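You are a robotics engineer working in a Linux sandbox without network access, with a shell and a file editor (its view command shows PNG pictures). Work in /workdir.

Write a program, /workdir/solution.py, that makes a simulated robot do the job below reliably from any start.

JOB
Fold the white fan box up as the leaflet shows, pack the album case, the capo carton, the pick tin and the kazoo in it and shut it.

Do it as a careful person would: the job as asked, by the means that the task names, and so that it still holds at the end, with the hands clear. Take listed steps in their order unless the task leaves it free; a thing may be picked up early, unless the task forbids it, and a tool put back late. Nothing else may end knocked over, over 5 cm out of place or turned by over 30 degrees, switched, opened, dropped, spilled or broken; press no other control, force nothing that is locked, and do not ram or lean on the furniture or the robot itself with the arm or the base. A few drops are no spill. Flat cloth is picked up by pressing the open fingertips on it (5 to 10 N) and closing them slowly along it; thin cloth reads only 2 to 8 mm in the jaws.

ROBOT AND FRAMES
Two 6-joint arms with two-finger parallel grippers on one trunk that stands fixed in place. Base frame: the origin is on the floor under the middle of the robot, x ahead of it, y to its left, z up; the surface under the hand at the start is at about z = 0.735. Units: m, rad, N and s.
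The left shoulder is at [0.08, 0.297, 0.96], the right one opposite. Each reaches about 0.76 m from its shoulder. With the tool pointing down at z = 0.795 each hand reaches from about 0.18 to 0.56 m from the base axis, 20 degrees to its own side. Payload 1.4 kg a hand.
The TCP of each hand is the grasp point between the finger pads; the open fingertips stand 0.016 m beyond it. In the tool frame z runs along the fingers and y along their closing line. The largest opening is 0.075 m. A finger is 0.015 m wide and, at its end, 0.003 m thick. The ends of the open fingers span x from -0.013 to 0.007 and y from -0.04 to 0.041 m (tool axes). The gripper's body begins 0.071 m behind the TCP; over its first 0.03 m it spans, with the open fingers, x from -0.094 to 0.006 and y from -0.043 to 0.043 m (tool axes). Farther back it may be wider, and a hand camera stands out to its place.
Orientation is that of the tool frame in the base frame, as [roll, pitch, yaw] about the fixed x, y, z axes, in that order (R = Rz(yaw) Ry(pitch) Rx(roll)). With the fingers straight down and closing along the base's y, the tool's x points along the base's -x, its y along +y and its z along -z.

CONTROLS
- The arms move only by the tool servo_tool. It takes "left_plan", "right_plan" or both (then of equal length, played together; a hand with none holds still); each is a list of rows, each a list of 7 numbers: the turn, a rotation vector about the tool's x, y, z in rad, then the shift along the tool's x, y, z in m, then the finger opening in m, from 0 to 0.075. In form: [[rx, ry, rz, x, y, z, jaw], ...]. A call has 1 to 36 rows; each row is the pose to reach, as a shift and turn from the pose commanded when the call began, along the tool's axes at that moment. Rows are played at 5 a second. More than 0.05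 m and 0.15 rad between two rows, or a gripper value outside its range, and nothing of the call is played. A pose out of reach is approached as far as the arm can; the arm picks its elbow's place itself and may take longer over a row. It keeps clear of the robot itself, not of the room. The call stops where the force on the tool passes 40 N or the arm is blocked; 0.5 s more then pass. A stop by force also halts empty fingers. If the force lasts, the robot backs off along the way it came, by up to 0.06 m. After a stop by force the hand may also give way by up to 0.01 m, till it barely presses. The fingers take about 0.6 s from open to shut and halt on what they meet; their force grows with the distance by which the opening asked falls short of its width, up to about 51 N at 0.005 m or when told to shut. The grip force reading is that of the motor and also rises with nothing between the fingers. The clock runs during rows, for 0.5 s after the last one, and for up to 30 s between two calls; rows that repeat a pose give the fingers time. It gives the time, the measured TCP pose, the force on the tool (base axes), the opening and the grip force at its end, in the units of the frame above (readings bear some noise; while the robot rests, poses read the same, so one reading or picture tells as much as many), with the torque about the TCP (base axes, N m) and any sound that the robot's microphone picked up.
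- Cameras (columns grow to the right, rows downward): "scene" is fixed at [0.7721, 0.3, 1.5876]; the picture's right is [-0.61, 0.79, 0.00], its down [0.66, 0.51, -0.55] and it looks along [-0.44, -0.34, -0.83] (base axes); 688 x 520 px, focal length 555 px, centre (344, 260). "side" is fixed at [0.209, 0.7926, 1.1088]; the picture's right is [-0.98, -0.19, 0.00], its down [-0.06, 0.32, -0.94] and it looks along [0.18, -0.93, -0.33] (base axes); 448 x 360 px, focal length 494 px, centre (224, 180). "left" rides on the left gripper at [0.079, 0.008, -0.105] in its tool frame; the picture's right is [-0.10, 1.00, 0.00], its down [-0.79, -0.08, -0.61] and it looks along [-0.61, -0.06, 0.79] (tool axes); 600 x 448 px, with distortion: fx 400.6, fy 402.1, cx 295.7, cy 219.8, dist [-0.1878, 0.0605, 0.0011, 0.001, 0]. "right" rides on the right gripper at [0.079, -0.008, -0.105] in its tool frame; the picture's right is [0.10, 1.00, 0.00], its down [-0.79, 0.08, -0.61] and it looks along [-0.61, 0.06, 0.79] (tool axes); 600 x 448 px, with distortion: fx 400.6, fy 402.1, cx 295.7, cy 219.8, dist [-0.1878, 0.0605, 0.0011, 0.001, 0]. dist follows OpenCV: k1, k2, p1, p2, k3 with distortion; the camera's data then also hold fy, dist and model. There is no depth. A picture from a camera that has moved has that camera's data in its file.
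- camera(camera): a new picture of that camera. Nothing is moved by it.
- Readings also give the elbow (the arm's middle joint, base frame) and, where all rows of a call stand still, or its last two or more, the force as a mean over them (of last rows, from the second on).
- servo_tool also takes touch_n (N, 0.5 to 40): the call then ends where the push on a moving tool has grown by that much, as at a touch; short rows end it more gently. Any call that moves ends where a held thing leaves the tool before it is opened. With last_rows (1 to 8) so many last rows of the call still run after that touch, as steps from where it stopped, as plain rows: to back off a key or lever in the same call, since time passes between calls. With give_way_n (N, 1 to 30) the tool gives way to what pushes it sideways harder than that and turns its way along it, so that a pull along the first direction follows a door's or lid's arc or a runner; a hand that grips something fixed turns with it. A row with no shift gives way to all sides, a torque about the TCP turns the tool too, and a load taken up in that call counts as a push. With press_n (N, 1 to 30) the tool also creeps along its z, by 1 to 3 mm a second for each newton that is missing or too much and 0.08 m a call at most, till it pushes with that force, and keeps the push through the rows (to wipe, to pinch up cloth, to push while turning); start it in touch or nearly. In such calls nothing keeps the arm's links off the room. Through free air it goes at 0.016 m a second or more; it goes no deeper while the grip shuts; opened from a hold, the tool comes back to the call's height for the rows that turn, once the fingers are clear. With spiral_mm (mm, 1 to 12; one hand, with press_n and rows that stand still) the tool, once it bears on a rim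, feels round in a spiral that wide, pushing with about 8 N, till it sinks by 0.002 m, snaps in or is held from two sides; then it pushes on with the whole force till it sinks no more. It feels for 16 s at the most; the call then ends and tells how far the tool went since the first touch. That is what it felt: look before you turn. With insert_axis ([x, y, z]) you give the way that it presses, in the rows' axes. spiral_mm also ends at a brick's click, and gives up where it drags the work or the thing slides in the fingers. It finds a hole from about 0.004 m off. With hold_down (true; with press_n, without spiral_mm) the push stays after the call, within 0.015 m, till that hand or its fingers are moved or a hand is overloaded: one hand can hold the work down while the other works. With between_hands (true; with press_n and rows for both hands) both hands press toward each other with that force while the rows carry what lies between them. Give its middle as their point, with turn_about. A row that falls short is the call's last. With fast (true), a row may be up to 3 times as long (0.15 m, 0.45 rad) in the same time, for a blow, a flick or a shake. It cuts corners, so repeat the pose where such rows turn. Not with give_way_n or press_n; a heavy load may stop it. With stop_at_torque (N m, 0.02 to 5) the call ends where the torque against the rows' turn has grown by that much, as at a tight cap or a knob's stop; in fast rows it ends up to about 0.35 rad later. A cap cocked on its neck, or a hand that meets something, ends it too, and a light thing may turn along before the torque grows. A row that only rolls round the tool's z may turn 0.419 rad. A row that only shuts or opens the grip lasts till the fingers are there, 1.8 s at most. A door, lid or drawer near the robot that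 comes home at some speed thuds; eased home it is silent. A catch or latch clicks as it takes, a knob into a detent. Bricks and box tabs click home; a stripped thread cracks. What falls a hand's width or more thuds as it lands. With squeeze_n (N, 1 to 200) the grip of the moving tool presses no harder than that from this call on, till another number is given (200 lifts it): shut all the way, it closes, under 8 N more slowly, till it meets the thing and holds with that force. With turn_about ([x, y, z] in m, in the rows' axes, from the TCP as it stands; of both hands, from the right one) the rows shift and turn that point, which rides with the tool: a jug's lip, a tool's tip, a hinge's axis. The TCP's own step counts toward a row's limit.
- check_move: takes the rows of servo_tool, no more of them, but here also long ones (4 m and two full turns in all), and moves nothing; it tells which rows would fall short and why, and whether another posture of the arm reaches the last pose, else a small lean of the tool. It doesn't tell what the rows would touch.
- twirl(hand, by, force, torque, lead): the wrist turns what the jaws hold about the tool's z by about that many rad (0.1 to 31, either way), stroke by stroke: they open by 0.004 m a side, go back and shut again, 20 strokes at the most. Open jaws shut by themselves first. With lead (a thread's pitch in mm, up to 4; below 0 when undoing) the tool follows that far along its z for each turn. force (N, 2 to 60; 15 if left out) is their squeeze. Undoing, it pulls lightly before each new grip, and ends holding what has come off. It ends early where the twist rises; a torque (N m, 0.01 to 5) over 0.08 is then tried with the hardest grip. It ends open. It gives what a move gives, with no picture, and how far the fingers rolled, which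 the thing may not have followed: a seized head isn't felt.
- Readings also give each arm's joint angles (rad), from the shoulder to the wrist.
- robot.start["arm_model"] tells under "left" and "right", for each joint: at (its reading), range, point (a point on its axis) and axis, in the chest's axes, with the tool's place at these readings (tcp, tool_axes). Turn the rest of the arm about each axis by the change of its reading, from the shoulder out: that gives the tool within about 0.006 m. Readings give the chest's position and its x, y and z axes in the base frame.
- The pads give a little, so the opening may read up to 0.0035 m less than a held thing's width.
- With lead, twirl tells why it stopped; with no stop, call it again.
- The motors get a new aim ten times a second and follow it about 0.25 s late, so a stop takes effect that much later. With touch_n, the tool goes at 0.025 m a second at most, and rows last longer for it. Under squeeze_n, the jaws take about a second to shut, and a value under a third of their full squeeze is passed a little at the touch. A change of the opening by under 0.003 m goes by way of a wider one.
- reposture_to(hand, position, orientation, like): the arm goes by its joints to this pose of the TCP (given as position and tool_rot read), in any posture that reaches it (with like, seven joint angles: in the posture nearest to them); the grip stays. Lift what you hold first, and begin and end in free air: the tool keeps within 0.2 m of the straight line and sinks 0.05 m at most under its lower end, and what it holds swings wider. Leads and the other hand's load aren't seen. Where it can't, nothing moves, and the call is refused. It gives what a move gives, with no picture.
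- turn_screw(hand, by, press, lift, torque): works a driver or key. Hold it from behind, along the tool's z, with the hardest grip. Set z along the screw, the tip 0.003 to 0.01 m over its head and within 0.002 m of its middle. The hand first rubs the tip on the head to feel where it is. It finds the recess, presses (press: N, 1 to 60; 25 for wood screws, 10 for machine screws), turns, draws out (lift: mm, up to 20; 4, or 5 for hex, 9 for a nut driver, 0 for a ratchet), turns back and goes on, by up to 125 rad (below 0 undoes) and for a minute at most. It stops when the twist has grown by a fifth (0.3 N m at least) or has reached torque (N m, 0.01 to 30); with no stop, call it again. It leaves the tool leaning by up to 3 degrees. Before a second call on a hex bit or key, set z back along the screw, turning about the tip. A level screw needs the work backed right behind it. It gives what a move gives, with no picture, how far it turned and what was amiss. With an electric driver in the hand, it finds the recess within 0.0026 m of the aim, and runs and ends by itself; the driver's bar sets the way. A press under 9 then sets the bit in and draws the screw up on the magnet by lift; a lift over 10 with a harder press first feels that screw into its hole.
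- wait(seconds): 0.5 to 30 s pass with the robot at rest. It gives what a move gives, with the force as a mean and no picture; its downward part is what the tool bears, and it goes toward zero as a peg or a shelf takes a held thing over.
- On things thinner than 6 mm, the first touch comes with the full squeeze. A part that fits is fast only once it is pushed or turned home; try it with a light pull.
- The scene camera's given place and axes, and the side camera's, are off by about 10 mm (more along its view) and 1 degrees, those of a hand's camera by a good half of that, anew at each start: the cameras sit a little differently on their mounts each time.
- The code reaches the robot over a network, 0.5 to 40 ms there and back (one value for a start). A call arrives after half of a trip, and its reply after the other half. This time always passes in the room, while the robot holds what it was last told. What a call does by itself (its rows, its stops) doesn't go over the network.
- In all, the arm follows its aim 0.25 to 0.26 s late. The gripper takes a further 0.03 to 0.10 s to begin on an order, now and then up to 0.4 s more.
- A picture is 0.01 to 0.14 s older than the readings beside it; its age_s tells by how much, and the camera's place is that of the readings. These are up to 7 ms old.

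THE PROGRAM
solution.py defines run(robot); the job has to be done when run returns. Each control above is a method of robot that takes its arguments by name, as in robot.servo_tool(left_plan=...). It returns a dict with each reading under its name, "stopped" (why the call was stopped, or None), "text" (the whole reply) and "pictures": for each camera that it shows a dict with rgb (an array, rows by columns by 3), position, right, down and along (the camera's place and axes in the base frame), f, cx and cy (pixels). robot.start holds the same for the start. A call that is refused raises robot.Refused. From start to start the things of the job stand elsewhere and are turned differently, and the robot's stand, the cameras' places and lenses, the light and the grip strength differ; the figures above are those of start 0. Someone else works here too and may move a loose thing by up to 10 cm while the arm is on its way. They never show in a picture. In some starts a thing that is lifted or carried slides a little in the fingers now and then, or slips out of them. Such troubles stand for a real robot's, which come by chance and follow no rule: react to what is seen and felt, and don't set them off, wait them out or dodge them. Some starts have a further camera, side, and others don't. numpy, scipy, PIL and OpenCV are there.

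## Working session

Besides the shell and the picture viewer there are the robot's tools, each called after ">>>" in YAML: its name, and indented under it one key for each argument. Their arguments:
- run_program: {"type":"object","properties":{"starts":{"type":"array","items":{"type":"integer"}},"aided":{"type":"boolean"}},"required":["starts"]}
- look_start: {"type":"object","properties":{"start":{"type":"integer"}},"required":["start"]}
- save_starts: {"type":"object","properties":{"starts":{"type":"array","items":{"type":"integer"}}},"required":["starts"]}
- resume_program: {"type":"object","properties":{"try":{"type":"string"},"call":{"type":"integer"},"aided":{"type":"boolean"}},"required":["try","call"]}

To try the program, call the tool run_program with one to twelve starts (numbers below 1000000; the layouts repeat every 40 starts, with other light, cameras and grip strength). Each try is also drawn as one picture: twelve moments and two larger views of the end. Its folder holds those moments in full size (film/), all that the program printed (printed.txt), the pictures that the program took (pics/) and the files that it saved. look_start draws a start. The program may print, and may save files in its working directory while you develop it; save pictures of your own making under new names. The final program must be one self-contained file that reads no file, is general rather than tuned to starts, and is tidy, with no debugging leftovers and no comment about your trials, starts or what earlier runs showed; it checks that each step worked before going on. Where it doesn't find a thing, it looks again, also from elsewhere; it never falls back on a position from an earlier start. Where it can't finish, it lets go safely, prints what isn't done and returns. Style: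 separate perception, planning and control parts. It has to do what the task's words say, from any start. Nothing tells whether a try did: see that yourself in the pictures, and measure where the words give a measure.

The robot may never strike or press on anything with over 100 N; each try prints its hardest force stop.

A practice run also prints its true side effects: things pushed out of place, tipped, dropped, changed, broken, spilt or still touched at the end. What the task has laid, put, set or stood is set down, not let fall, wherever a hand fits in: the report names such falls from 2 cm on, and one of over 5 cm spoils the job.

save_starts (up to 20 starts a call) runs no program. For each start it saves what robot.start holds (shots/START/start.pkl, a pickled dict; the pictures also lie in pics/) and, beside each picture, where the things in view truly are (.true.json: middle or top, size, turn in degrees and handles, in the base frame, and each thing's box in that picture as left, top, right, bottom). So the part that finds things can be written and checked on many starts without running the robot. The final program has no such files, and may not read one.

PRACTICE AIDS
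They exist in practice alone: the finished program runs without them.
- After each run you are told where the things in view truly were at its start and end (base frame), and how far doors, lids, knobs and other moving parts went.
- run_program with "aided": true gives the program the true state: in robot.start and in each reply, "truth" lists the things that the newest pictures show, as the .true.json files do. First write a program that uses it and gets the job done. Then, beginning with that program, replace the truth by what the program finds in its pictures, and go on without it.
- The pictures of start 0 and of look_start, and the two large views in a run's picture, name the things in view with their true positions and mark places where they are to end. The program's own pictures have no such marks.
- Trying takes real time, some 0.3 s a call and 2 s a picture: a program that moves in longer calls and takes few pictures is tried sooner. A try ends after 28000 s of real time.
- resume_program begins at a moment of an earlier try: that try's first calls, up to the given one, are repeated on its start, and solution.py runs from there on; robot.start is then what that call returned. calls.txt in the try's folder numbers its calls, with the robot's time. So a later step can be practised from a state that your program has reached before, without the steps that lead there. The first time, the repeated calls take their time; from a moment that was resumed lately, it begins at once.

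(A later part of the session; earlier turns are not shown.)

```bash
cd /workdir; cat src/i_styles.py | head -420
```

```text
from d_goods import *
from h_ways import *
# ======================================================================================================================
# Planning: the parts that a hand can play. Their paths are in the box frame.
# ======================================================================================================================

WALLS_UP = {"far wall": 77, "near wall": 77}


class Part:
    """One hand's share in a step, done in one style. The lower its cost, the better the style."""
    hand = ""
    cost = 0.0
    works = ()       # the panels that it moves
    footing = ()     # points that need the table under them
    at_goods = False  # whether it may go among the goods on their board

    def hover(self):
        """Where the hand waits and looks before it begins."""
        raise NotImplementedError

    def preview(self):
        """The ways that stand for its whole path."""
        raise NotImplementedError


class Looker(Part):
    """Points the hand's camera at a spot, from a height of the fingertips."""

    def __init__(self, hand, spot, axes, height, cost=0.0):
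        self.hand, self.cost = hand, cost
        sight, camera = axes @ [-0.61, 0, 0.79], axes @ [79, 0, -121]
        self.tool = placed(axes, TIP_Z * Z, np.array([*spot, 0]) + sight * (height + camera[2]) / sight[2] - camera)

    def hover(self):
        return Way(self.tool, [], WIDEST)

    def preview(self):
        return [self.hover()]


class StancePart(Part):
    def __init__(self, stance, cost=0.0):
        self.stance, self.hand, self.cost = stance, stance.hand, cost
        self.way, self.tip, self.push = stance.way, stance.tip, stance.push


PANEL_REACH = {"far wall": 53.5, "near wall": 53.5, "far wing": 44.9, "near wing": 44.9, "flap": 44.2}


class Folder(StancePart):
    """Folds a panel with one hand: the inner finger presses beside the crease, the outer one works on the panel."""

    def __init__(self, name, stance, cost=0.0):
        super().__init__(stance, cost)
        self.name, self.works, self.reach = name, (name,), PANEL_REACH[name]
        self.opening = min(WIDEST, self.reach + 24)
        self.footing = [apply(stance.frame, (-12, 0, 0))]

    def moved(self, shift):
        """The same for a crease that was felt to lie farther out."""
        return type(self)(self.name, replace(self.stance, frame=self.stance.frame @ pose(position=shift * X)))

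    def inner(self, opening):
        return self.tip(-opening / 2)

    def outer(self, opening):
        return self.tip(opening / 2)

    def hover(self):
        return self.way(-11, 75, 0, self.inner(self.opening), jaw=self.opening, pushes=[])

    def take_raised_edge(self, angle, press, pull):
        wide, opening = self.inner(self.opening), self.reach * cos(angle) + 5
        return [self.way(-11, 12, -1, wide, stride=22), self.way(-11, 2, -1, wide, (0, -1), rows=2),
                self.way(-11, 2, -1, wide, (0, -press), rows=2),
                self.way(-5, 2, -1, self.inner(opening), (-pull, -press), jaw=20, rows=7)]


class Lifter(Folder):
    """Lifts a panel a little by the friction of its edge on the outer finger."""
    PRESS, PULL, SQUEEZE = 19, 7, 14
    GAP = 3.5      # between the outer finger and the edge of a flat panel, when it lands

    def land(self, x):
        """Sets the outer finger on the table, outside the panel."""
        outer = self.outer(self.opening)
        return [self.way(x, 12, -6, outer, (0, 0), stride=22), Way(rows=1), self.way(x, 0, -6, outer, (0, -2), rows=4)]

    def standing(self, x, width, tilt, share, pull, **options):
        """With the outer finger at x and the inner one, on the card, bearing a share of the weight."""
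        pushes = [self.push(-pull, -self.PRESS * (1 - share), self.outer(width)), self.push(0, -self.PRESS * share, self.inner(width))]
        return self.way(x, 0, tilt, self.outer(width), pushes=pushes, **options)

    def close_gap(self, x):
        """Closes the jaws while both fingers bear weight, so that the outer one meets the edge at the table's level."""
        return [self.standing(x, self.opening, -3, 0.35, 2)] + [
            self.standing(x - step, self.opening - 3.5 * step, -3, 0.4, 3, jaw=self.opening - 3.5 * step, rows=2) for step in (1, 2, 3)]

    def take_flat_edge(self, x, width):
        """Shifts the weight to the inner finger while the jaws squeeze."""
        return [self.standing(x, width, tilt, share, pull, jaw=20, rows=2)
                for tilt, share, pull in np.linspace((-2.5, 0.6, 4), (-0.5, 1, self.PULL), 3)]

    def swing(self, angle, inner_x, squeeze, loads, gains):
        """Tilts the hand about the inner fingertip, so that the outer pad carries the edge up by the gains.

        loads are the press and the pull on the box at the beginning and at the end.
        """
        height, ways = self.reach * sin(angle), []
        for gain, (press, pull) in zip(gains, np.linspace(*loads, len(gains) + 1)[1:]):
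            now = angle + gain
            edge = polar(self.reach, now) - [inner_x, 0]
            width = np.sqrt(edge @ edge - height ** 2)
            tilt = angle_of(*edge) - angle_of(width, height)
            normal = squeeze + (pull * cos(tilt) + press * sin(tilt)) / 2
            friction = (230 / self.reach * min(1, gain / 8) - normal * sin(now - tilt)) / cos(now - tilt)
            on_edge = polar(-normal, tilt) + polar(friction, tilt + 90)
            pushes = [self.push(*(-on_edge - [pull, press]), self.inner(width)),
                      self.push(*on_edge, self.outer(width) - height * Z)]
            ways.append(self.way(inner_x, 2, tilt - 1, self.inner(width), pushes=pushes, jaw=20, rows=1))
        return ways

    def first_swing(self, width):
        return self.swing(0, self.reach - width, self.SQUEEZE, ((self.PRESS, self.PULL), (18, 4)), range(4, 35, 3))

    @staticmethod
    def loads(angle):
        """Squeeze, press and pull for a panel that is up by this angle already."""
        return [np.interp(angle, (5, 20), values) for values in ((11, 8), (17, 12), (5, 1))]

    def further_swing(self, angle):
        squeeze, press, pull = self.loads(angle)
        return self.swing(angle, -4, squeeze, ((press, pull), (12, 1)), range(4, 45, 4))

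    def let_go(self):
        return [self.way(-10, 6, 22, self.inner(self.opening), jaw=self.opening, pushes=[], rows=4), self.hover()]

    def preview(self):
        return [self.hover(), self.close_gap(self.reach)[0], self.first_swing(self.reach + 13)[-1],
                self.further_swing(12)[-1]]


class Bender(Folder):
    """Stands a raised panel up, pinches it at its crease and bends it over."""

    def stand_up(self, angle):
        return [self.way(-2, 2, 15, self.inner(self.reach * cos(angle) + 2), (0, -11), rows=4)]

    def pinch(self):
        return [self.way(-2, 3, 18, self.tip(), (0, -7), jaw=0, rows=8)]

    def pinched(self, tilt, **options):
        return self.way(*(polar(6, 90 + tilt) + [0, 1.2]), tilt, self.tip(), **options)

    def bend(self):
        pushes = [self.push(4, 0, self.tip()), self.push(-4, -4, self.tip() - 40 * Z)]
        return [self.pinched(30, force=(0, -4)), self.pinched(47 if "wall" in self.name else 30, pushes=pushes, rows=4)]

    def let_go(self):
        return [self.pinched(-5, force=(0, -1)), Way(jaw=30, rows=3), self.way(10, 80, -5, self.tip(), pushes=[])]

    def preview(self):
        return [self.hover(), self.take_raised_edge(35, 11, 1)[-1], replace(self.bend()[-1], jaw=3), self.let_go()[0]]


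class Overfolder(Folder):
    """Presses a standing panel almost flat on its neighbour, so that it springs back to upright."""
    PRESS = 20

    def __init__(self, name, stance, cost=0.0):
        super().__init__(name, stance, cost)
        self.stand = -self.reach

    def hover(self):
        return self.way(self.stand, 70, 0, self.inner(WIDEST), jaw=WIDEST, pushes=[])

    def close_in(self):
        return [self.way(self.stand, 10, 0, self.inner(WIDEST), stride=20),
                self.way(self.stand, 2, 0, self.inner(WIDEST), (0, -self.PRESS)),
                self.way(self.stand, 2, 2, self.inner(2 - self.stand), (0, -self.PRESS), jaw=25, rows=7)]

    def fold_over(self, inner_x):
        ways, radius = [], -0.6 * inner_x
        for angle in (90, 105, 120, 135, 148, 158):
            span = polar(radius, angle) + [1.5 * sin(angle) - inner_x, 0]
            width, on_panel = length(span), polar(230 / radius * min(1, (angle - 60) / 50), angle + 90)
            pushes = [self.push(*(-on_panel - [0, self.PRESS]), self.inner(width)), self.push(*on_panel, self.outer(width))]
            ways.append(self.way(inner_x, 2, angle_of(*span), self.inner(width), pushes=pushes, jaw=width,
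                                 rows=6 if angle == 90 else 3, gliding=True))
        return ways

    def let_go(self):
        wide = self.inner(WIDEST)
        return [self.way(self.stand, 4, 25, wide, jaw=WIDEST, pushes=[], rows=6, gliding=True),
                self.way(self.stand, 6, 5, wide), self.hover()]

    def preview(self):
        return [self.hover(), self.close_in()[1], *self.fold_over(self.stand)[1::2]]


def lowest_tip(axes):
    """The point of the shut fingertips that comes down first."""
    points = grid((-8, 6), (-4, 4), [TIP_Z])
    weights = np.exp(-points @ axes[2] + TIP_Z * axes[2, 2])
    return weights @ points / weights.sum()


class Presser(Part):
    """Holds the box down with the shut fingertips."""

    def __init__(self, hand, spot, axes, force, cost=0.0, height=95):
        self.hand, self.spot, self.axes, self.force, self.cost, self.height = hand, spot, axes, force, cost, height
        self.footing = [np.array([*spot, 0])]

    def at(self, height, force=0.0, **options):
        tip = lowest_tip(self.axes)
        return Way(placed(self.axes, tip, (*self.spot, height)), [(-force * Z, tip)], **options)

    def hover(self):
        return self.at(self.height, jaw=SHUT)

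    def press(self):
        return [self.at(10, stride=22), self.at(2, self.force)]

    def let_go(self):
        return [self.at(2), self.hover()]

    def preview(self):
        return [self.hover(), self.press()[-1]]


SHUT_BLADE = np.vstack([finger_points(SHUT, sign, np.arange(TIP_Z, -56, -3)) for sign in (-1, 1)]) - TIP_Z * Z


class Sweeper(Part):
    """Sweeps an ear round its crease with the shut fingertips."""
    RADIUS = 46
    # The ear's angle, how far its wall gives way and the height of the fingertips.
    SWEEP = ((20, 9, 20), (45, 10, 28), (70, 8, 35), (95, 1, 35), (115, -5, 33), (135, -5, 30), (140, -5, 30))

    def __init__(self, hand, name, axes):
        self.hand, self.name, self.axes = hand, name, axes
        self.works = (PANELS[name].parent,)
        self.side, self.end = PANELS[self.works[0]].outward[0], PANELS[name].outward[1]
        overhangs = [self.overhang(angle, WALLS_UP[self.works[0]] + 3, 21) / 30 for angle in (10, 45, 80)]
        self.cost = np.maximum(overhangs, 0.2) @ [12, 8, 2] - 4.4

    def directions(self, angle, wall):
        """Up the ear's crease, from it along the ear, and the way that the ear moves."""
        inward = np.array([-self.side * sin(wall), 0, cos(wall)])
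        return (np.array([self.side * cos(wall), 0, sin(wall)]), cos(angle) * self.end * Y + sin(angle) * inward,
                cos(angle) * inward - sin(angle) * self.end * Y)

    def overhang(self, angle, wall, height):
        """How far the fingers stand out toward the ear, below its top edge."""
        up, _, onward = self.directions(angle, wall)
        blade = SHUT_BLADE @ self.axes.T
        return (blade[blade @ up < 51.5 - height] @ onward).max()

    def at(self, angle, wall, height, **options):
        up, along, onward = self.directions(angle, wall)
        point = np.array([self.side * SIDE_CREASE, self.end * EAR_CREASE, CARD / 2]) + height * up + self.RADIUS * along
        return Way(placed(self.axes, TIP_Z * Z, point - (self.overhang(angle, wall, height) + CARD / 2) * onward), **options)

    def hover(self):
        return raised(self.at(-15, WALLS_UP[self.works[0]], 18), 70, jaw=SHUT, pushes=[])

    def get_behind(self, angle, wall):
        behind = self.at(angle - 17, wall, 18, stride=20)
        return [raised(behind, 55), behind]

    def sweep(self, angle, wall):
        return [self.at(ear, min(wall + give, 91), height, stride=15) for ear, give, height in self.SWEEP if ear > angle]

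    def let_go(self, wall):
        clear = self.at(78, wall - 1, 35)
        return [self.at(115, wall - 5, 33), clear, raised(clear, 55)]

    def on_wall(self, wall, gap=0.0, **options):
        """Outside the ear's wall, near its top edge."""
        up, inward, _ = self.directions(90, wall)
        blade = SHUT_BLADE @ self.axes.T
        point = np.array([self.side * SIDE_CREASE, self.end * 50, CARD / 2]) + 38 * up
        return Way(placed(self.axes, TIP_Z * Z, point - ((blade[blade @ up < 15] @ inward).max() + CARD / 2 + gap) * inward), **options)

    def right_wall(self, wall):
        """Pushes the wall, which the sweep has bent outward, upright once more."""
        outside = self.on_wall(wall - 6, 10, stride=20)
        return [raised(outside, 50), Way(rows=2), outside, self.on_wall(92, pushes=[(-2 * self.side * X, TIP_Z * Z)], stride=8),
                Way(rows=6), replace(outside, pushes=[]), raised(outside, 50)]

    def preview(self):
        wall = WALLS_UP[self.works[0]]
        return [self.hover(), self.at(-17, wall, 18), *self.sweep(0, wall)[1::2], self.on_wall(wall - 6, 10)]


class Pincher(StancePart):
    """Pinches a standing wall or wing, to hold the box or to slide it."""

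    def __init__(self, name, angle, stance, cost=0.0):
        super().__init__(stance, cost)
        self.name, self.angle, self.works = name, angle, (name,)

    def for_folds(self, folds):
        return type(self)(self.name, folds[self.name], self.stance)

    def at(self, radius, angle, force=None, **options):
        return self.way(*(polar(radius, angle) + [0, CARD / 2]), angle - 90, self.tip(), force, **options)

    def hover(self):
        return self.at(90, self.angle, jaw=45, pushes=[])

    def take(self):
        return [self.at(17, self.angle, stride=22), self.at(17, self.angle + 2, jaw=0, rows=6)]

    def let_go(self):
        return [Way(pushes=[], rows=2), self.at(17, self.angle, jaw=38, rows=3), self.hover()]

    def preview(self):
        return [self.hover(), self.take()[-1]]


class WallHolder(Pincher):
    """Holds the near wall while the other hand works on the front."""
    footing = [np.array([5 - SIDE_CREASE, -40, 0])]

    @staticmethod
    def roll(tool):
        """Rolls the box about its far side, which lifts the front edge off the table."""
        return [Way(hinged(SIDE_CREASE * X, Y, 16) @ tool)]

    def press(self, tool, turn_by, rows):
        """Presses the wall down on the table and turns it inward."""
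        return [Way(hinged(PANELS[self.name].pivot, Y, turn_by) @ tool, [(-10 * Z, self.tip())], rows=rows)]

    def preview(self):
        tool = self.take()[-1].tool
        return [self.hover(), replace(self.roll(tool)[0], jaw=3), *self.press(tool, 12, 1)]


FRONT_REACH = 110.5


class FrontWorker(StancePart):
    """Pushes the front wall, with the inner wall that hangs on it, round its crease."""
    TILT = -35

    def behind_edge(self, v, z, force=None, **options):
        return self.way(v, z, self.TILT, self.tip(-8) - 18 * Z, force, **options)

    def at_angle(self, angle, rows=2):
        force = polar(-np.interp(angle, (20, 55), (4, 0)), angle) + polar(2.1, angle + 90)
        return self.behind_edge(*(polar(FRONT_REACH, angle) + [END_CREASE, 0]), force, rows=rows)

    def inner_finger(self, v, z, tilt, opening, force, rows):
        return self.way(v, z, tilt, self.tip(-opening / 2), force, jaw=opening, rows=rows, gliding=True)


class Scooper(FrontWorker):
    """Gets under the lifted front edge and raises the front wall."""
    works = ("front wall",)

    def hover(self):
        return self.behind_edge(212, 95, jaw=SHUT, pushes=[])

    def reach_under(self):
        return [self.behind_edge(212, 25, stride=20), self.behind_edge(190, 25, (-2, 0), stride=12)]

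    def raise_wall(self):
        return [self.at_angle(angle) for angle in (25, 33, 42, 52, 62)] + [
            self.inner_finger(106, 85, -32, SHUT, (-2.3, 0.6), 3), self.inner_finger(84, 84, -32, SHUT, (-3, 0), 4)]

    def let_go(self):
        return [self.inner_finger(106, 85, -32, SHUT, (-1, 0), 3), self.behind_edge(160, 90, (0, 0), rows=4),
                self.behind_edge(190, 100)]

    def preview(self):
        return [self.hover(), self.reach_under()[0], self.at_angle(42), self.raise_wall()[-1]]


class Creaser(FrontWorker):
    """Bends the crease of the wall top well over, with the jaws as a fork. Only then will the tabs drop into their slots."""
    works = ("front wall",)
    FORK, HINGE = 26, 134.5

    def astride(self, angle, radius, **options):
        return self.way(*(polar(radius, angle) + [END_CREASE, 1.5]), angle - 90, self.tip(), **options)

    def hover(self, angle=45):
        return self.astride(angle, FRONT_REACH + 30, jaw=45, pushes=[])

    def press_flat(self, angle):
        ways = [self.hover(angle), Way(rows=2), self.astride(angle, 44, stride=18), Way(jaw=self.FORK, rows=3)]
        for share in (0.75, 0.5, 0.25, 0):
            point = polar(44, share * angle) + polar(1.5, share * angle + 90) + [END_CREASE, 1]
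            ways.append(self.inner_finger(*point, share * (angle - 90), self.FORK, (0, 9 * share - 9), 4))
        return ways + [self.inner_finger(self.HINGE - 4, 2, 12, 16, (0, -9), 4)]

    def pinched(self, tilt, **options):
        return self.way(*(polar(6, 90 + tilt) + [self.HINGE, 1.2]), tilt, self.tip(), **options)

    def pinch(self):
        return [self.way(self.HINGE - 1, 3, 15, self.tip(), (0, -7), jaw=0, rows=8)]

    def bend(self):
        return [self.pinched(24, pushes=[self.push(4, 0, self.tip()), self.push(-4, -6, self.tip() - 40 * Z)], rows=4)]

    def let_go(self):
        return [self.pinched(-15, force=(0, -3)), Way(jaw=45, rows=3), self.way(self.HINGE + 12, 110, -15, self.tip(), pushes=[])]

    def preview(self):
        return [self.hover(), *self.press_flat(45)[2::3], replace(self.bend()[0], jaw=3), self.let_go()[-1]]


class Seater(FrontWorker):
    """Pinches the inner wall, which hangs in the box, to the front wall."""
    works = ("front wall",)
    MIDDLE = END_CREASE - 3.5
```

```bash
cd /workdir; cat src/i_styles.py | tail -n +421; cat src/n_pack.py
```

```text
    def hover(self):
        return self.way(self.MIDDLE - 8, 100, 0, self.tip(), jaw=50, pushes=[])

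    def straddle(self):
        return [self.way(self.MIDDLE - 8, 14, 0, self.tip(), stride=18), Way(rows=2)]

    def close_in(self):
        return [self.way(self.MIDDLE, 8, 0, self.tip(), (0, -3), jaw=15, rows=6, gliding=True), Way(rows=3)]

    @staticmethod
    def nudge(opening):
        return [Way(jaw=opening, rows=7), Way(jaw=opening + 3.2, rows=4)]

    def let_go(self):
        return [Way(jaw=30, pushes=[], rows=3), self.way(self.MIDDLE, 90, 0, self.tip())]

    def preview(self):
        return [self.hover(), self.close_in()[0]]


class Roller(Seater):
    """Rolls the inner wall over the ears and down into the box."""

    def on_inner_wall(self, front, top, inner, gap=0.0, rows=3):
        heading, push = front + top + inner, 0 if gap else np.interp(front, (10, 90), (1, 4))
        point = polar(53, front) + polar(7, front + top) + polar(12, heading) + polar(1.5 + gap, heading - 90)
        return self.inner_finger(*(point + [END_CREASE + 3, 1.5]), -40, np.interp(front, (15, 60), (20, 50)),
                                 polar(push, heading + 55), rows)

    def hover(self):
        return raised(self.on_inner_wall(15, 60, 3, 30), 70, jaw=20, pushes=[])

    def get_behind(self, front, top, inner):
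        return [self.on_inner_wall(front, top, inner, 22, 5), Way(rows=2)]

    def raise_wall(self, start, end, inner):
        return [self.on_inner_wall(front, 64, inner + 3) for front in np.linspace(start, end, 5)[1:]]

    def outer_finger(self, z, tilt, opening, force, rows=4):
        """With the outer finger against the front wall, the opening tells where the inner one presses."""
        return self.way(END_CREASE + 2.5, z, tilt, self.tip(opening / 2), force, jaw=opening, rows=rows, gliding=True)

    def ease(self):
        return [self.outer_finger(34, -40, 57, (-5, -3), 6), Way(rows=3)]

    def press_in(self, force):
        """The hand stays tilted, so that the table stops it before the inner finger slides off the wall's edge."""
        return [self.outer_finger(26, -33, 54, (-5, 1 - force)), self.outer_finger(9, -31, 52, (-3.5, -force), 5), Way(rows=3)]

    def descend(self):
        return [self.outer_finger(7, -26, 41, (-3, -7)), self.outer_finger(10, -15, 32, (-3, -4)),
                self.outer_finger(12, -5, 24, (-2, -2))]

    def preview(self):
        return [self.hover(), self.get_behind(12, 60, 3)[0], *self.raise_wall(12, 90, 3)[1::2], self.press_in(10)[1],
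                self.descend()[-1], self.let_go()[-1]]


class TopPresser(StancePart):
    """Presses on the top of the front wall. The slanted fingertips take its outer edge between them."""
    works = ("front wall",)
    OPENING = 11

    def on_edge(self, v, z, force=None, **options):
        return self.way(v, z, -45, self.tip(-self.OPENING / 2), force, **options)

    def hover(self):
        return self.on_edge(90, 115, (0, 0), jaw=self.OPENING)

    def press(self, force, pull=1.0):
        return [self.on_edge(75.5, 55, (-pull, -force), rows=int(force / 2.5)), Way(rows=2)]

    def rock(self, force):
        """Presses while it pushes in and pulls out by turns, which frees tabs that rub in their slots."""
        return [way for pull in (4, -2, 4, 0) for way in (self.on_edge(75.5, 55, (-pull, -force), rows=3), Way(rows=2))]

    def take(self, force):
        return [self.on_edge(76, 70, stride=15), Way(rows=2), self.on_edge(76, 55, (0, -2), rows=3)] + self.press(force)

    def let_go(self):
        return [self.on_edge(76, 55, (0, 0), rows=5), self.hover()]

    def preview(self):
        return [self.hover(), self.press(20)[0]]


class Tilter(StancePart):
    """Pushes the tray up about the back crease, which folds the back wall while the lid stays on the table."""
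    works = ("base",)
    TILT = -45

    def __init__(self, stance, cost, start):
        super().__init__(stance, cost)
        self.start = start      # the tray's angle when the lid lies on the table

    def at(self, angle, gap=0.0, push=6.0, **options):
        lever = polar(164.5 + gap, angle) + polar(30, angle + 90)
        heading = angle_of(*lever)
        force = polar(-push, heading) + polar(1.45 * min(1, angle / 10) * (push > 0), heading + 90)
        return self.way(*(lever + [-END_CREASE, 1.5]), self.TILT, self.tip(-4), force, **options)

    def hover(self):
        return raised(self.at(self.start, 22 + self.start / 2, 0), 65 - self.start, jaw=SHUT, pushes=[])

    def touch(self, angle):
        return [self.at(angle, 22, 0, stride=20), Way(rows=6), self.at(angle, 3, 0, rows=2), self.at(angle, rows=4)]

    def tilt(self, angle):
        return [self.at(step, rows=2) for step in (5, 10, 16, 23, 30, 38, 46, 54, 62, 70, 78, 86) if step > angle + 3]

    def let_go(self):
        return [self.at(angle, push=3, rows=2) for angle in (78, 70, 62, 54, 47)] + [self.at(47, 5, 0, rows=2), self.at(47, 45, 0)]

    def preview(self):
        return [self.hover(), self.at(self.start, 22, 0), self.at(40), self.at(86), self.let_go()[-1]]


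class Leveller(StancePart):
    """Pushes the tilted tray down by the top of its front wall."""
    works = ("base",)

    def at(self, angle, height, **options):
        return self.way(*(polar(160, angle) + polar(height, angle + 90) + [-END_CREASE, 1.5]), -25, self.tip(), **options)

    def hover(self, angle=34):
        return self.at(angle, 90, jaw=SHUT, pushes=[])

    def push_down(self, angle):
        return [self.hover(angle), Way(rows=2), self.at(angle, 55, stride=10),
                *(self.at(a, 55, rows=2) for a in np.linspace(angle, 0, 8)[1:]), self.at(0, 115)]

    def preview(self):
        return [self.hover(), self.at(20, 55), self.at(0, 55)]


class LidPusher(StancePart):
    """Pushes the lid from behind, up and over the tray."""
    works = ("back wall",)
    RADIUS = 70

    def behind(self, wall, gap=0.0, **options):
        """Behind the lid's outer edge, for a back wall at this angle."""
        return self.way(-END_CREASE - 206 * cos(wall) + 14 - gap, 206 * sin(wall) - 25, 45, self.tip(4), **options)

    def on_lid(self, lid, radius, wall=90, tilt=45, force=None, **options):
        along, onward = polar(1, 180 - wall - lid), polar(1, 90 - wall - lid)
        point = polar(53.7, 180 - wall) + [-END_CREASE, 1.5] + radius * along - 1.5 * onward
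        if np.ndim(force) == 0:
            force = (force or 220 / radius) * (onward - min(0.6, cos(lid) / sin(max(lid, 1))) * along)
        return self.way(*point, tilt, self.tip(4), force, **options)

    def hover(self, wall=34):
        return raised(self.behind(wall, 45), 50, jaw=SHUT, pushes=[])

    def raise_lid(self, wall):
        return ([self.behind(angle, stride=15) for angle in np.arange(wall, 62, 7)]
                + [self.on_lid(0, 120, angle, force=1, stride=15) for angle in (70, 80, 90)]
                + [self.on_lid(*stage, stride=12) for stage in ((5, 112), (12, 102), (20, 92), (27, 84), (35, 76))]
                + [self.lower(45)])

    def lower(self, lid, force=None):
        return self.on_lid(lid, self.RADIUS, tilt=40, force=force, rows=4)

    def press_shut(self):
        return [self.on_lid(90, self.RADIUS, tilt=35, force=14, rows=8)]

    def preview(self):
        return [self.hover(), self.behind(34, 35), self.on_lid(0, 120), self.lower(45), self.lower(55, (5, -5)),
                self.lower(79, (5.5, -12)), self.press_shut()[0]]


class Tucker(TopPresser):
    """Holds the tray down while the lid comes up, then tucks the flap in behind the front wall."""
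    works = ("front wall", "back wall")

    def before_flap(self, v, z, force=None, **options):
        return self.way(v, z, -16, self.tip(-4), force, **options)

    def stand_back(self):
        return [self.on_edge(76, 55, (0, 0), rows=3), self.on_edge(92, 72), self.before_flap(108, 88, jaw=SHUT)]

    def withdraw(self):
        return [self.before_flap(80, 68, (0, 0), rows=4), self.before_flap(125, 90), self.before_flap(190, 130)]

    def preview(self):
        return [self.hover(), *self.press(12, 3)[:1] * 3, self.before_flap(67, 88, (-6, -1), jaw=SHUT),
                self.before_flap(66, 66, (-6, 0)), self.withdraw()[-1]]


class Handler(StancePart):
    """Takes a good across its width, or sets it down.

    The fingertips reach down to what it lies on, so its underside stays level with them.
    """
    at_goods = True
    SQUEEZE = 20

    def __init__(self, good, stance, tilt, gap):
        super().__init__(stance, 0.3 * abs(stance.lean - 15) + 0.6 * abs(tilt))
        self.good, self.tilt, self.gap, self.opening = good, tilt, gap, good.size[0] + 2 * gap
        self.tip_height = good.size[0] / 2 * abs(sin(tilt))
        self.rest, self.offset = stance.frame, np.zeros(3)     # the good's frame, and the fingers' middle in it

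    def over(self, frame):
        """The same for the good at another frame, or at that frame turned round."""
        twin, is_turned = copy.copy(self), frame[:3, 0] @ self.rest[:3, 0] < 0
        twin.rest = frame @ pose(turn(Z, 180 * is_turned))
        StancePart.__init__(twin, replace(self.stance, frame=twin.rest @ pose(position=self.offset)), self.cost)
        return twin

    def moved(self, shift):
        return self.over(shifted(self.rest, shift))

    def gripping(self, along, gaps):
        """The same at a place along the good, with a gap between each finger and it."""
        twin = copy.copy(self)
        twin.offset, twin.opening = np.array([(gaps[1] - gaps[0]) / 2, along, 0]), self.good.size[0] + sum(gaps)
        return twin.over(self.rest)

    def beside(self, obstacles):
        """The same with the fingers where they have most room between the good and these points."""
        x, y, _ = within(self.rest, obstacles).T
        options = []
        for along in self.good.size[1] * np.array([0, -0.17, 0.17, -0.33, 0.33]):
            rooms = np.array([np.min(side * x[(np.abs(y - along) < 16) & (side * x > 0)], initial=99) for side in (-1, 1)])
            gaps = np.clip((rooms - self.good.size[0] / 2 - 3) / 2, 2, self.gap)
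            options.append((min(*gaps, 10) - 0.1 * abs(along), along, gaps))
        return self.gripping(*max(options, key=lambda option: option[0])[1:])

    def following(self, picker):
        """The same for the good as a picker has taken it."""
        return self.gripping(picker.offset[1] * picker.stance.facing * self.stance.facing, (self.gap, self.gap))

    def at(self, height, force=None, **options):
        """With the lower fingertip at a height. Above the goods the hand comes and goes the way it's tilted."""
        x = -max(0, height - 25) * sin(self.tilt) / cos(self.tilt)
        return self.way(x, height + self.tip_height, self.tilt, self.tip(), force, **options)

    def in_view(self, height, **options):
        """At a height, and so far back that the camera sees the good."""
        way = self.at(height, **options)
        return replace(way, tool=shifted(way.tool, (height - 22) * (way.tool[:3, :3] @ [0.35, 0, -1]) * [1, 1, 0]))

    def hover(self):
        return self.in_view(100, jaw=self.opening, pushes=[])

    def approach(self):
        return [self.in_view(42, stride=15, jaw=self.opening), Way(rows=2)]

    def touch_down(self):
        return [self.at(25, (0, 0), stride=10), self.at(4, stride=8), self.at(0, (0, -1.2), rows=2), Way(rows=2)]

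    def close(self):
        return [Way(jaw=0, rows=7)]

    def let_go(self, width):
        opening = max(width, self.good.size[0]) + 6
        return [Way(jaw=opening, rows=4), self.at(3, (0, 0), rows=2), self.at(30, stride=8), self.at(65), self.in_view(110)]

    def preview(self):
        return [self.hover(), self.at(65), self.at(25), self.at(0, (0, -1.2))]
from l_worker import *
# ======================================================================================================================
# Skills: packing
# ======================================================================================================================

LOW_CARRY, HIGH_CARRY = 45.0, 74.0     # heights of a good's underside over the other goods and over the box's walls


class Packer(Worker):
    def __init__(self, robot):
        super().__init__(robot)
        self.goods = {}       # where each good was last seen
        self.handled = []     # the name of a good for each time that it was reached for
        self.released = {}    # where in the box each good was let go of
        self.settled = {list(GOODS)[-1]}   # the goods that may stay wherever they lie in the box

    # ---- Looking

    def note_good(self, good, view, middle, span):
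        sighting = sight_resting_good(self.tracker.belief, self.planner.room, view, good, middle, span)
        if sighting:
            self.goods[good.name] = sighting.frame
        return sighting

    def views_of_goods(self, is_box_first):
        """Pictures from one place after another, each with the middle and the span of the area that it shows."""
        board, box = self.planner.room.board[:3, 3], self.tracker.box[:3, 3]
        at_box = [("left", box), ("right", box)]
        at_board = [("left", board), ("left", (board + box) / 2)]
        around = [("right", box - 150 * Y), ("left", board + 130 * Y), ("left", board - 100 * X), ("left", board + 100 * X)]
        for hand, middle in (at_box + at_board if is_box_first else at_board + at_box) + around:
            spot = apply(inverse(self.tracker.box), middle)[:2]
            worth, parts = self.choose(looking_task(hand, -20 * SIDE[hand], -10, 0, spot, 170, OPEN_BOX))
            if worth > 0:
                self.hover(parts)
                yield self.rig.view(hand), middle, 220
        yield from ((view, (board + box) / 2, 380) for view in self.search_views())

    def find_good(self, good):
        for view, middle, span in self.views_of_goods(good.name in self.handled):
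            for other in GOODS.values():
                if other.name not in self.goods:
                    self.note_good(other, view, middle, span)
            if good.name in self.goods:
                return
        if good.name not in self.released:
            raise Unfinished(f"the {good.name} can't be found")
        # It was let go of in the box and lies nowhere else, so it's hidden in there.
        self.goods[good.name] = self.tracker.box @ self.released[good.name]

    def is_packed(self, good):
        """Whether a good was last seen in the box, and in its slot as long as that matters."""
        if good.name not in self.goods:
            return False
        frame = inverse(self.tracker.box) @ self.goods[good.name]
        points, wanted = apply(frame, good.corners), apply(good.place_in_box, good.corners)
        if good.name in self.settled or self.handled.count(good.name) > 1:
            return block_distance(points, *PACKING_SPACE).max() < 8
        miss = np.linalg.norm(points[:, None] - wanted, axis=-1).min(1).max()
        return block_distance(points, *PACKING_SPACE).max() < 0 and miss < 16

    def aim_at_good(self, picker, view):
        """The picker for the good as the hand sees it now; None if the good isn't under the hand."""
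        good, expected = picker.good, self.goods.pop(picker.good.name)
        sighting = self.note_good(good, view, expected[:3, 3], 130)
        if not sighting:
            return None
        seen = picker.over(inverse(self.tracker.box) @ sighting.frame)
        distance, angle = separation(picker.rest, seen.rest)
        return seen if distance < 15 and angle < 12 else None

    def neighbours(self, good, view):
        """Points on the rims of the goods that a view shows around a good, in the box frame."""
        middle, rims = self.goods[good.name][:3, 3], [np.empty((0, 3))]
        for other in GOODS.values():
            sighting = other != good and sight_resting_good(self.tracker.belief, self.planner.room, view, other, middle, 100)
            if sighting:
                rims.append(apply(inverse(self.tracker.box) @ sighting.frame, other.rim))
        return np.vstack(rims)

    # ---- Handling

    def holds_good(self, handler):
        return 10 < self.rig.width(handler.hand) < handler.good.size[0] + 9 and self.rig.grip_force(handler.hand) > 5

    def lagging(self, part):
        """How far the fingertips stand beside where they were sent, in the box frame."""
        aimed, measured = (apply(tool, TIP_Z * Z) for tool in (self.rig.aimed(part.hand).tool, self.rig.measured(part.hand)))
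        return (aimed - measured) @ self.tracker.box[:3, :3] * [1, 1, 0]

    def get_over(self, good):
        """Brings a hand close over a good. Returns its parts for taking and placing it; none if it's packed already."""
        for _ in range(5):
            if good.name not in self.goods:
                self.find_good(good)
                if self.is_packed(good):
                    return ()
            parts = self.planner.plan_handling(good, self.goods[good.name])
            if not parts:
                del self.goods[good.name]
                break
            self.hover(parts[:1])
            view = self.rig.view(parts[0].hand)
            picker = self.aim_at_good(parts[0], view)
            if self.is_packed(good):
                return ()
            if picker:
                picker = picker.beside(self.neighbours(good, view))
                self.do((picker, picker.approach()))
                closer = self.aim_at_good(picker, self.rig.view(picker.hand))
                if closer:
                    return closer, parts[1].following(closer)
                self.do((picker, [picker.hover()]))
        raise Interrupted(f"no hand can get at the {good.name}")

    def take_good(self, picker):
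        self.handled.append(picker.good.name)
        lag = self.lagging(picker)
        for shift in (0, 3, -3):
            aimed = picker.moved(lag + shift * picker.rest[:3, 0])
            self.do((aimed, aimed.touch_down()))
            if self.felt(picker, picker.tip())[1] < picker.tip_height + 11:
                break
        else:
            raise Interrupted(f"a finger finds no room beside the {picker.good.name}")
        self.do((aimed, aimed.close()), squeeze=picker.SQUEEZE)
        if not self.await_grip(picker, picker.SQUEEZE / 2) or not self.holds_good(picker):
            raise Interrupted(f"the {picker.good.name} isn't between the fingers")
        self.released.pop(picker.good.name, None)

    def carry_good(self, handler, ways):
        self.looked = set()
        self.rig.move({handler.hand: ways}, self.tracker.box, holding=True)
        if not self.holds_good(handler):
            raise Interrupted(f"the {handler.good.name} has slipped out of the fingers")

    def way_over(self, start, end):
        """A way between two places of a good that stays low, but for where it crosses the box."""
        tools, ways = [handler.at(HIGH_CARRY - handler.rest[2, 3]).tool for handler in (start, end)], []
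        for share in np.linspace(0, 1, 3 + int(separation(*tools)[0] / 35)):
            tool = between(*tools, share)
            gap = np.linalg.norm(card_points(self.tracker.folds)[:, :2] - tool[:2, 3], axis=1).min()
            ways.append(Way(shifted(tool, np.interp(gap, (95, 130), (0, LOW_CARRY - HIGH_CARRY)) * Z), stride=25))
        return [start.at(3, (0, 0), rows=2), start.at(22, stride=12), replace(ways[0], stride=12), *ways[1:], Way(rows=2)]

    def set_down(self, placer):
        self.carry_good(placer, [placer.at(36, stride=12), Way(rows=2)])
        placer = placer.moved(self.lagging(placer))
        self.carry_good(placer, placer.touch_down())
        self.goods[placer.good.name] = self.tracker.box @ placer.rest
        self.do((placer, placer.let_go(self.rig.width(placer.hand))))

    def bring_to_box(self, picker, placer):
        planned = self.tracker.box
        self.carry_good(placer, self.way_over(picker, placer))
        self.tracker.unsettle(2, 0.7, 0.5)
        if not self.sees_box(placer.hand) and not self.sees_box("scene"):
            raise Interrupted("the box isn't in sight")
        if separation(planned, self.tracker.box)[0] > 10:
            self.carry_good(placer, [placer.at(HIGH_CARRY), Way(rows=2)])
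        self.set_down(placer)
        self.released[placer.good.name] = placer.rest

    def put_back(self, picker, origin):
        """Sets a good that can't be brought to its slot down where it was taken from."""
        picker = picker.over(inverse(self.tracker.box) @ origin)
        here = inverse(self.tracker.box) @ self.rig.measured(picker.hand)
        self.carry_good(picker, [Way(shifted(here, max(0, HIGH_CARRY + 20 - here[2, 3]) * Z), [], 0), picker.at(HIGH_CARRY)])
        self.set_down(picker)

    def pack(self, name):
        good, names = GOODS[name], list(GOODS)
        self.make_room(name, [self.planner.stages[other][0] for other in names[names.index(name):]])
        parts = self.get_over(good)
        if not parts:
            return True
        picker, placer = parts
        self.take_good(picker)
        origin = self.goods[name]
        try:
            self.bring_to_box(picker, placer)
        except Interrupted:
            if self.holds_good(picker):
                self.put_back(picker, origin)
            raise
        view, expected = self.rig.view(placer.hand), self.goods.pop(name)
        self.tracker.unsettle(3, 1, 0.5)
        self.tracker.correct([view])
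        self.note_good(good, view, expected[:3, 3], 100)
        return self.is_packed(good)

    def check_contents(self, _):
        """Looks for all goods anew, and packs those that don't lie in the box."""
        self.goods.clear()
        self.settled = set(GOODS)
        for name, good in GOODS.items():
            if name not in self.goods:
                self.find_good(good)
        strays = [name for name, good in GOODS.items() if not self.is_packed(good)]
        return all([self.pack(name) for name in strays])
```

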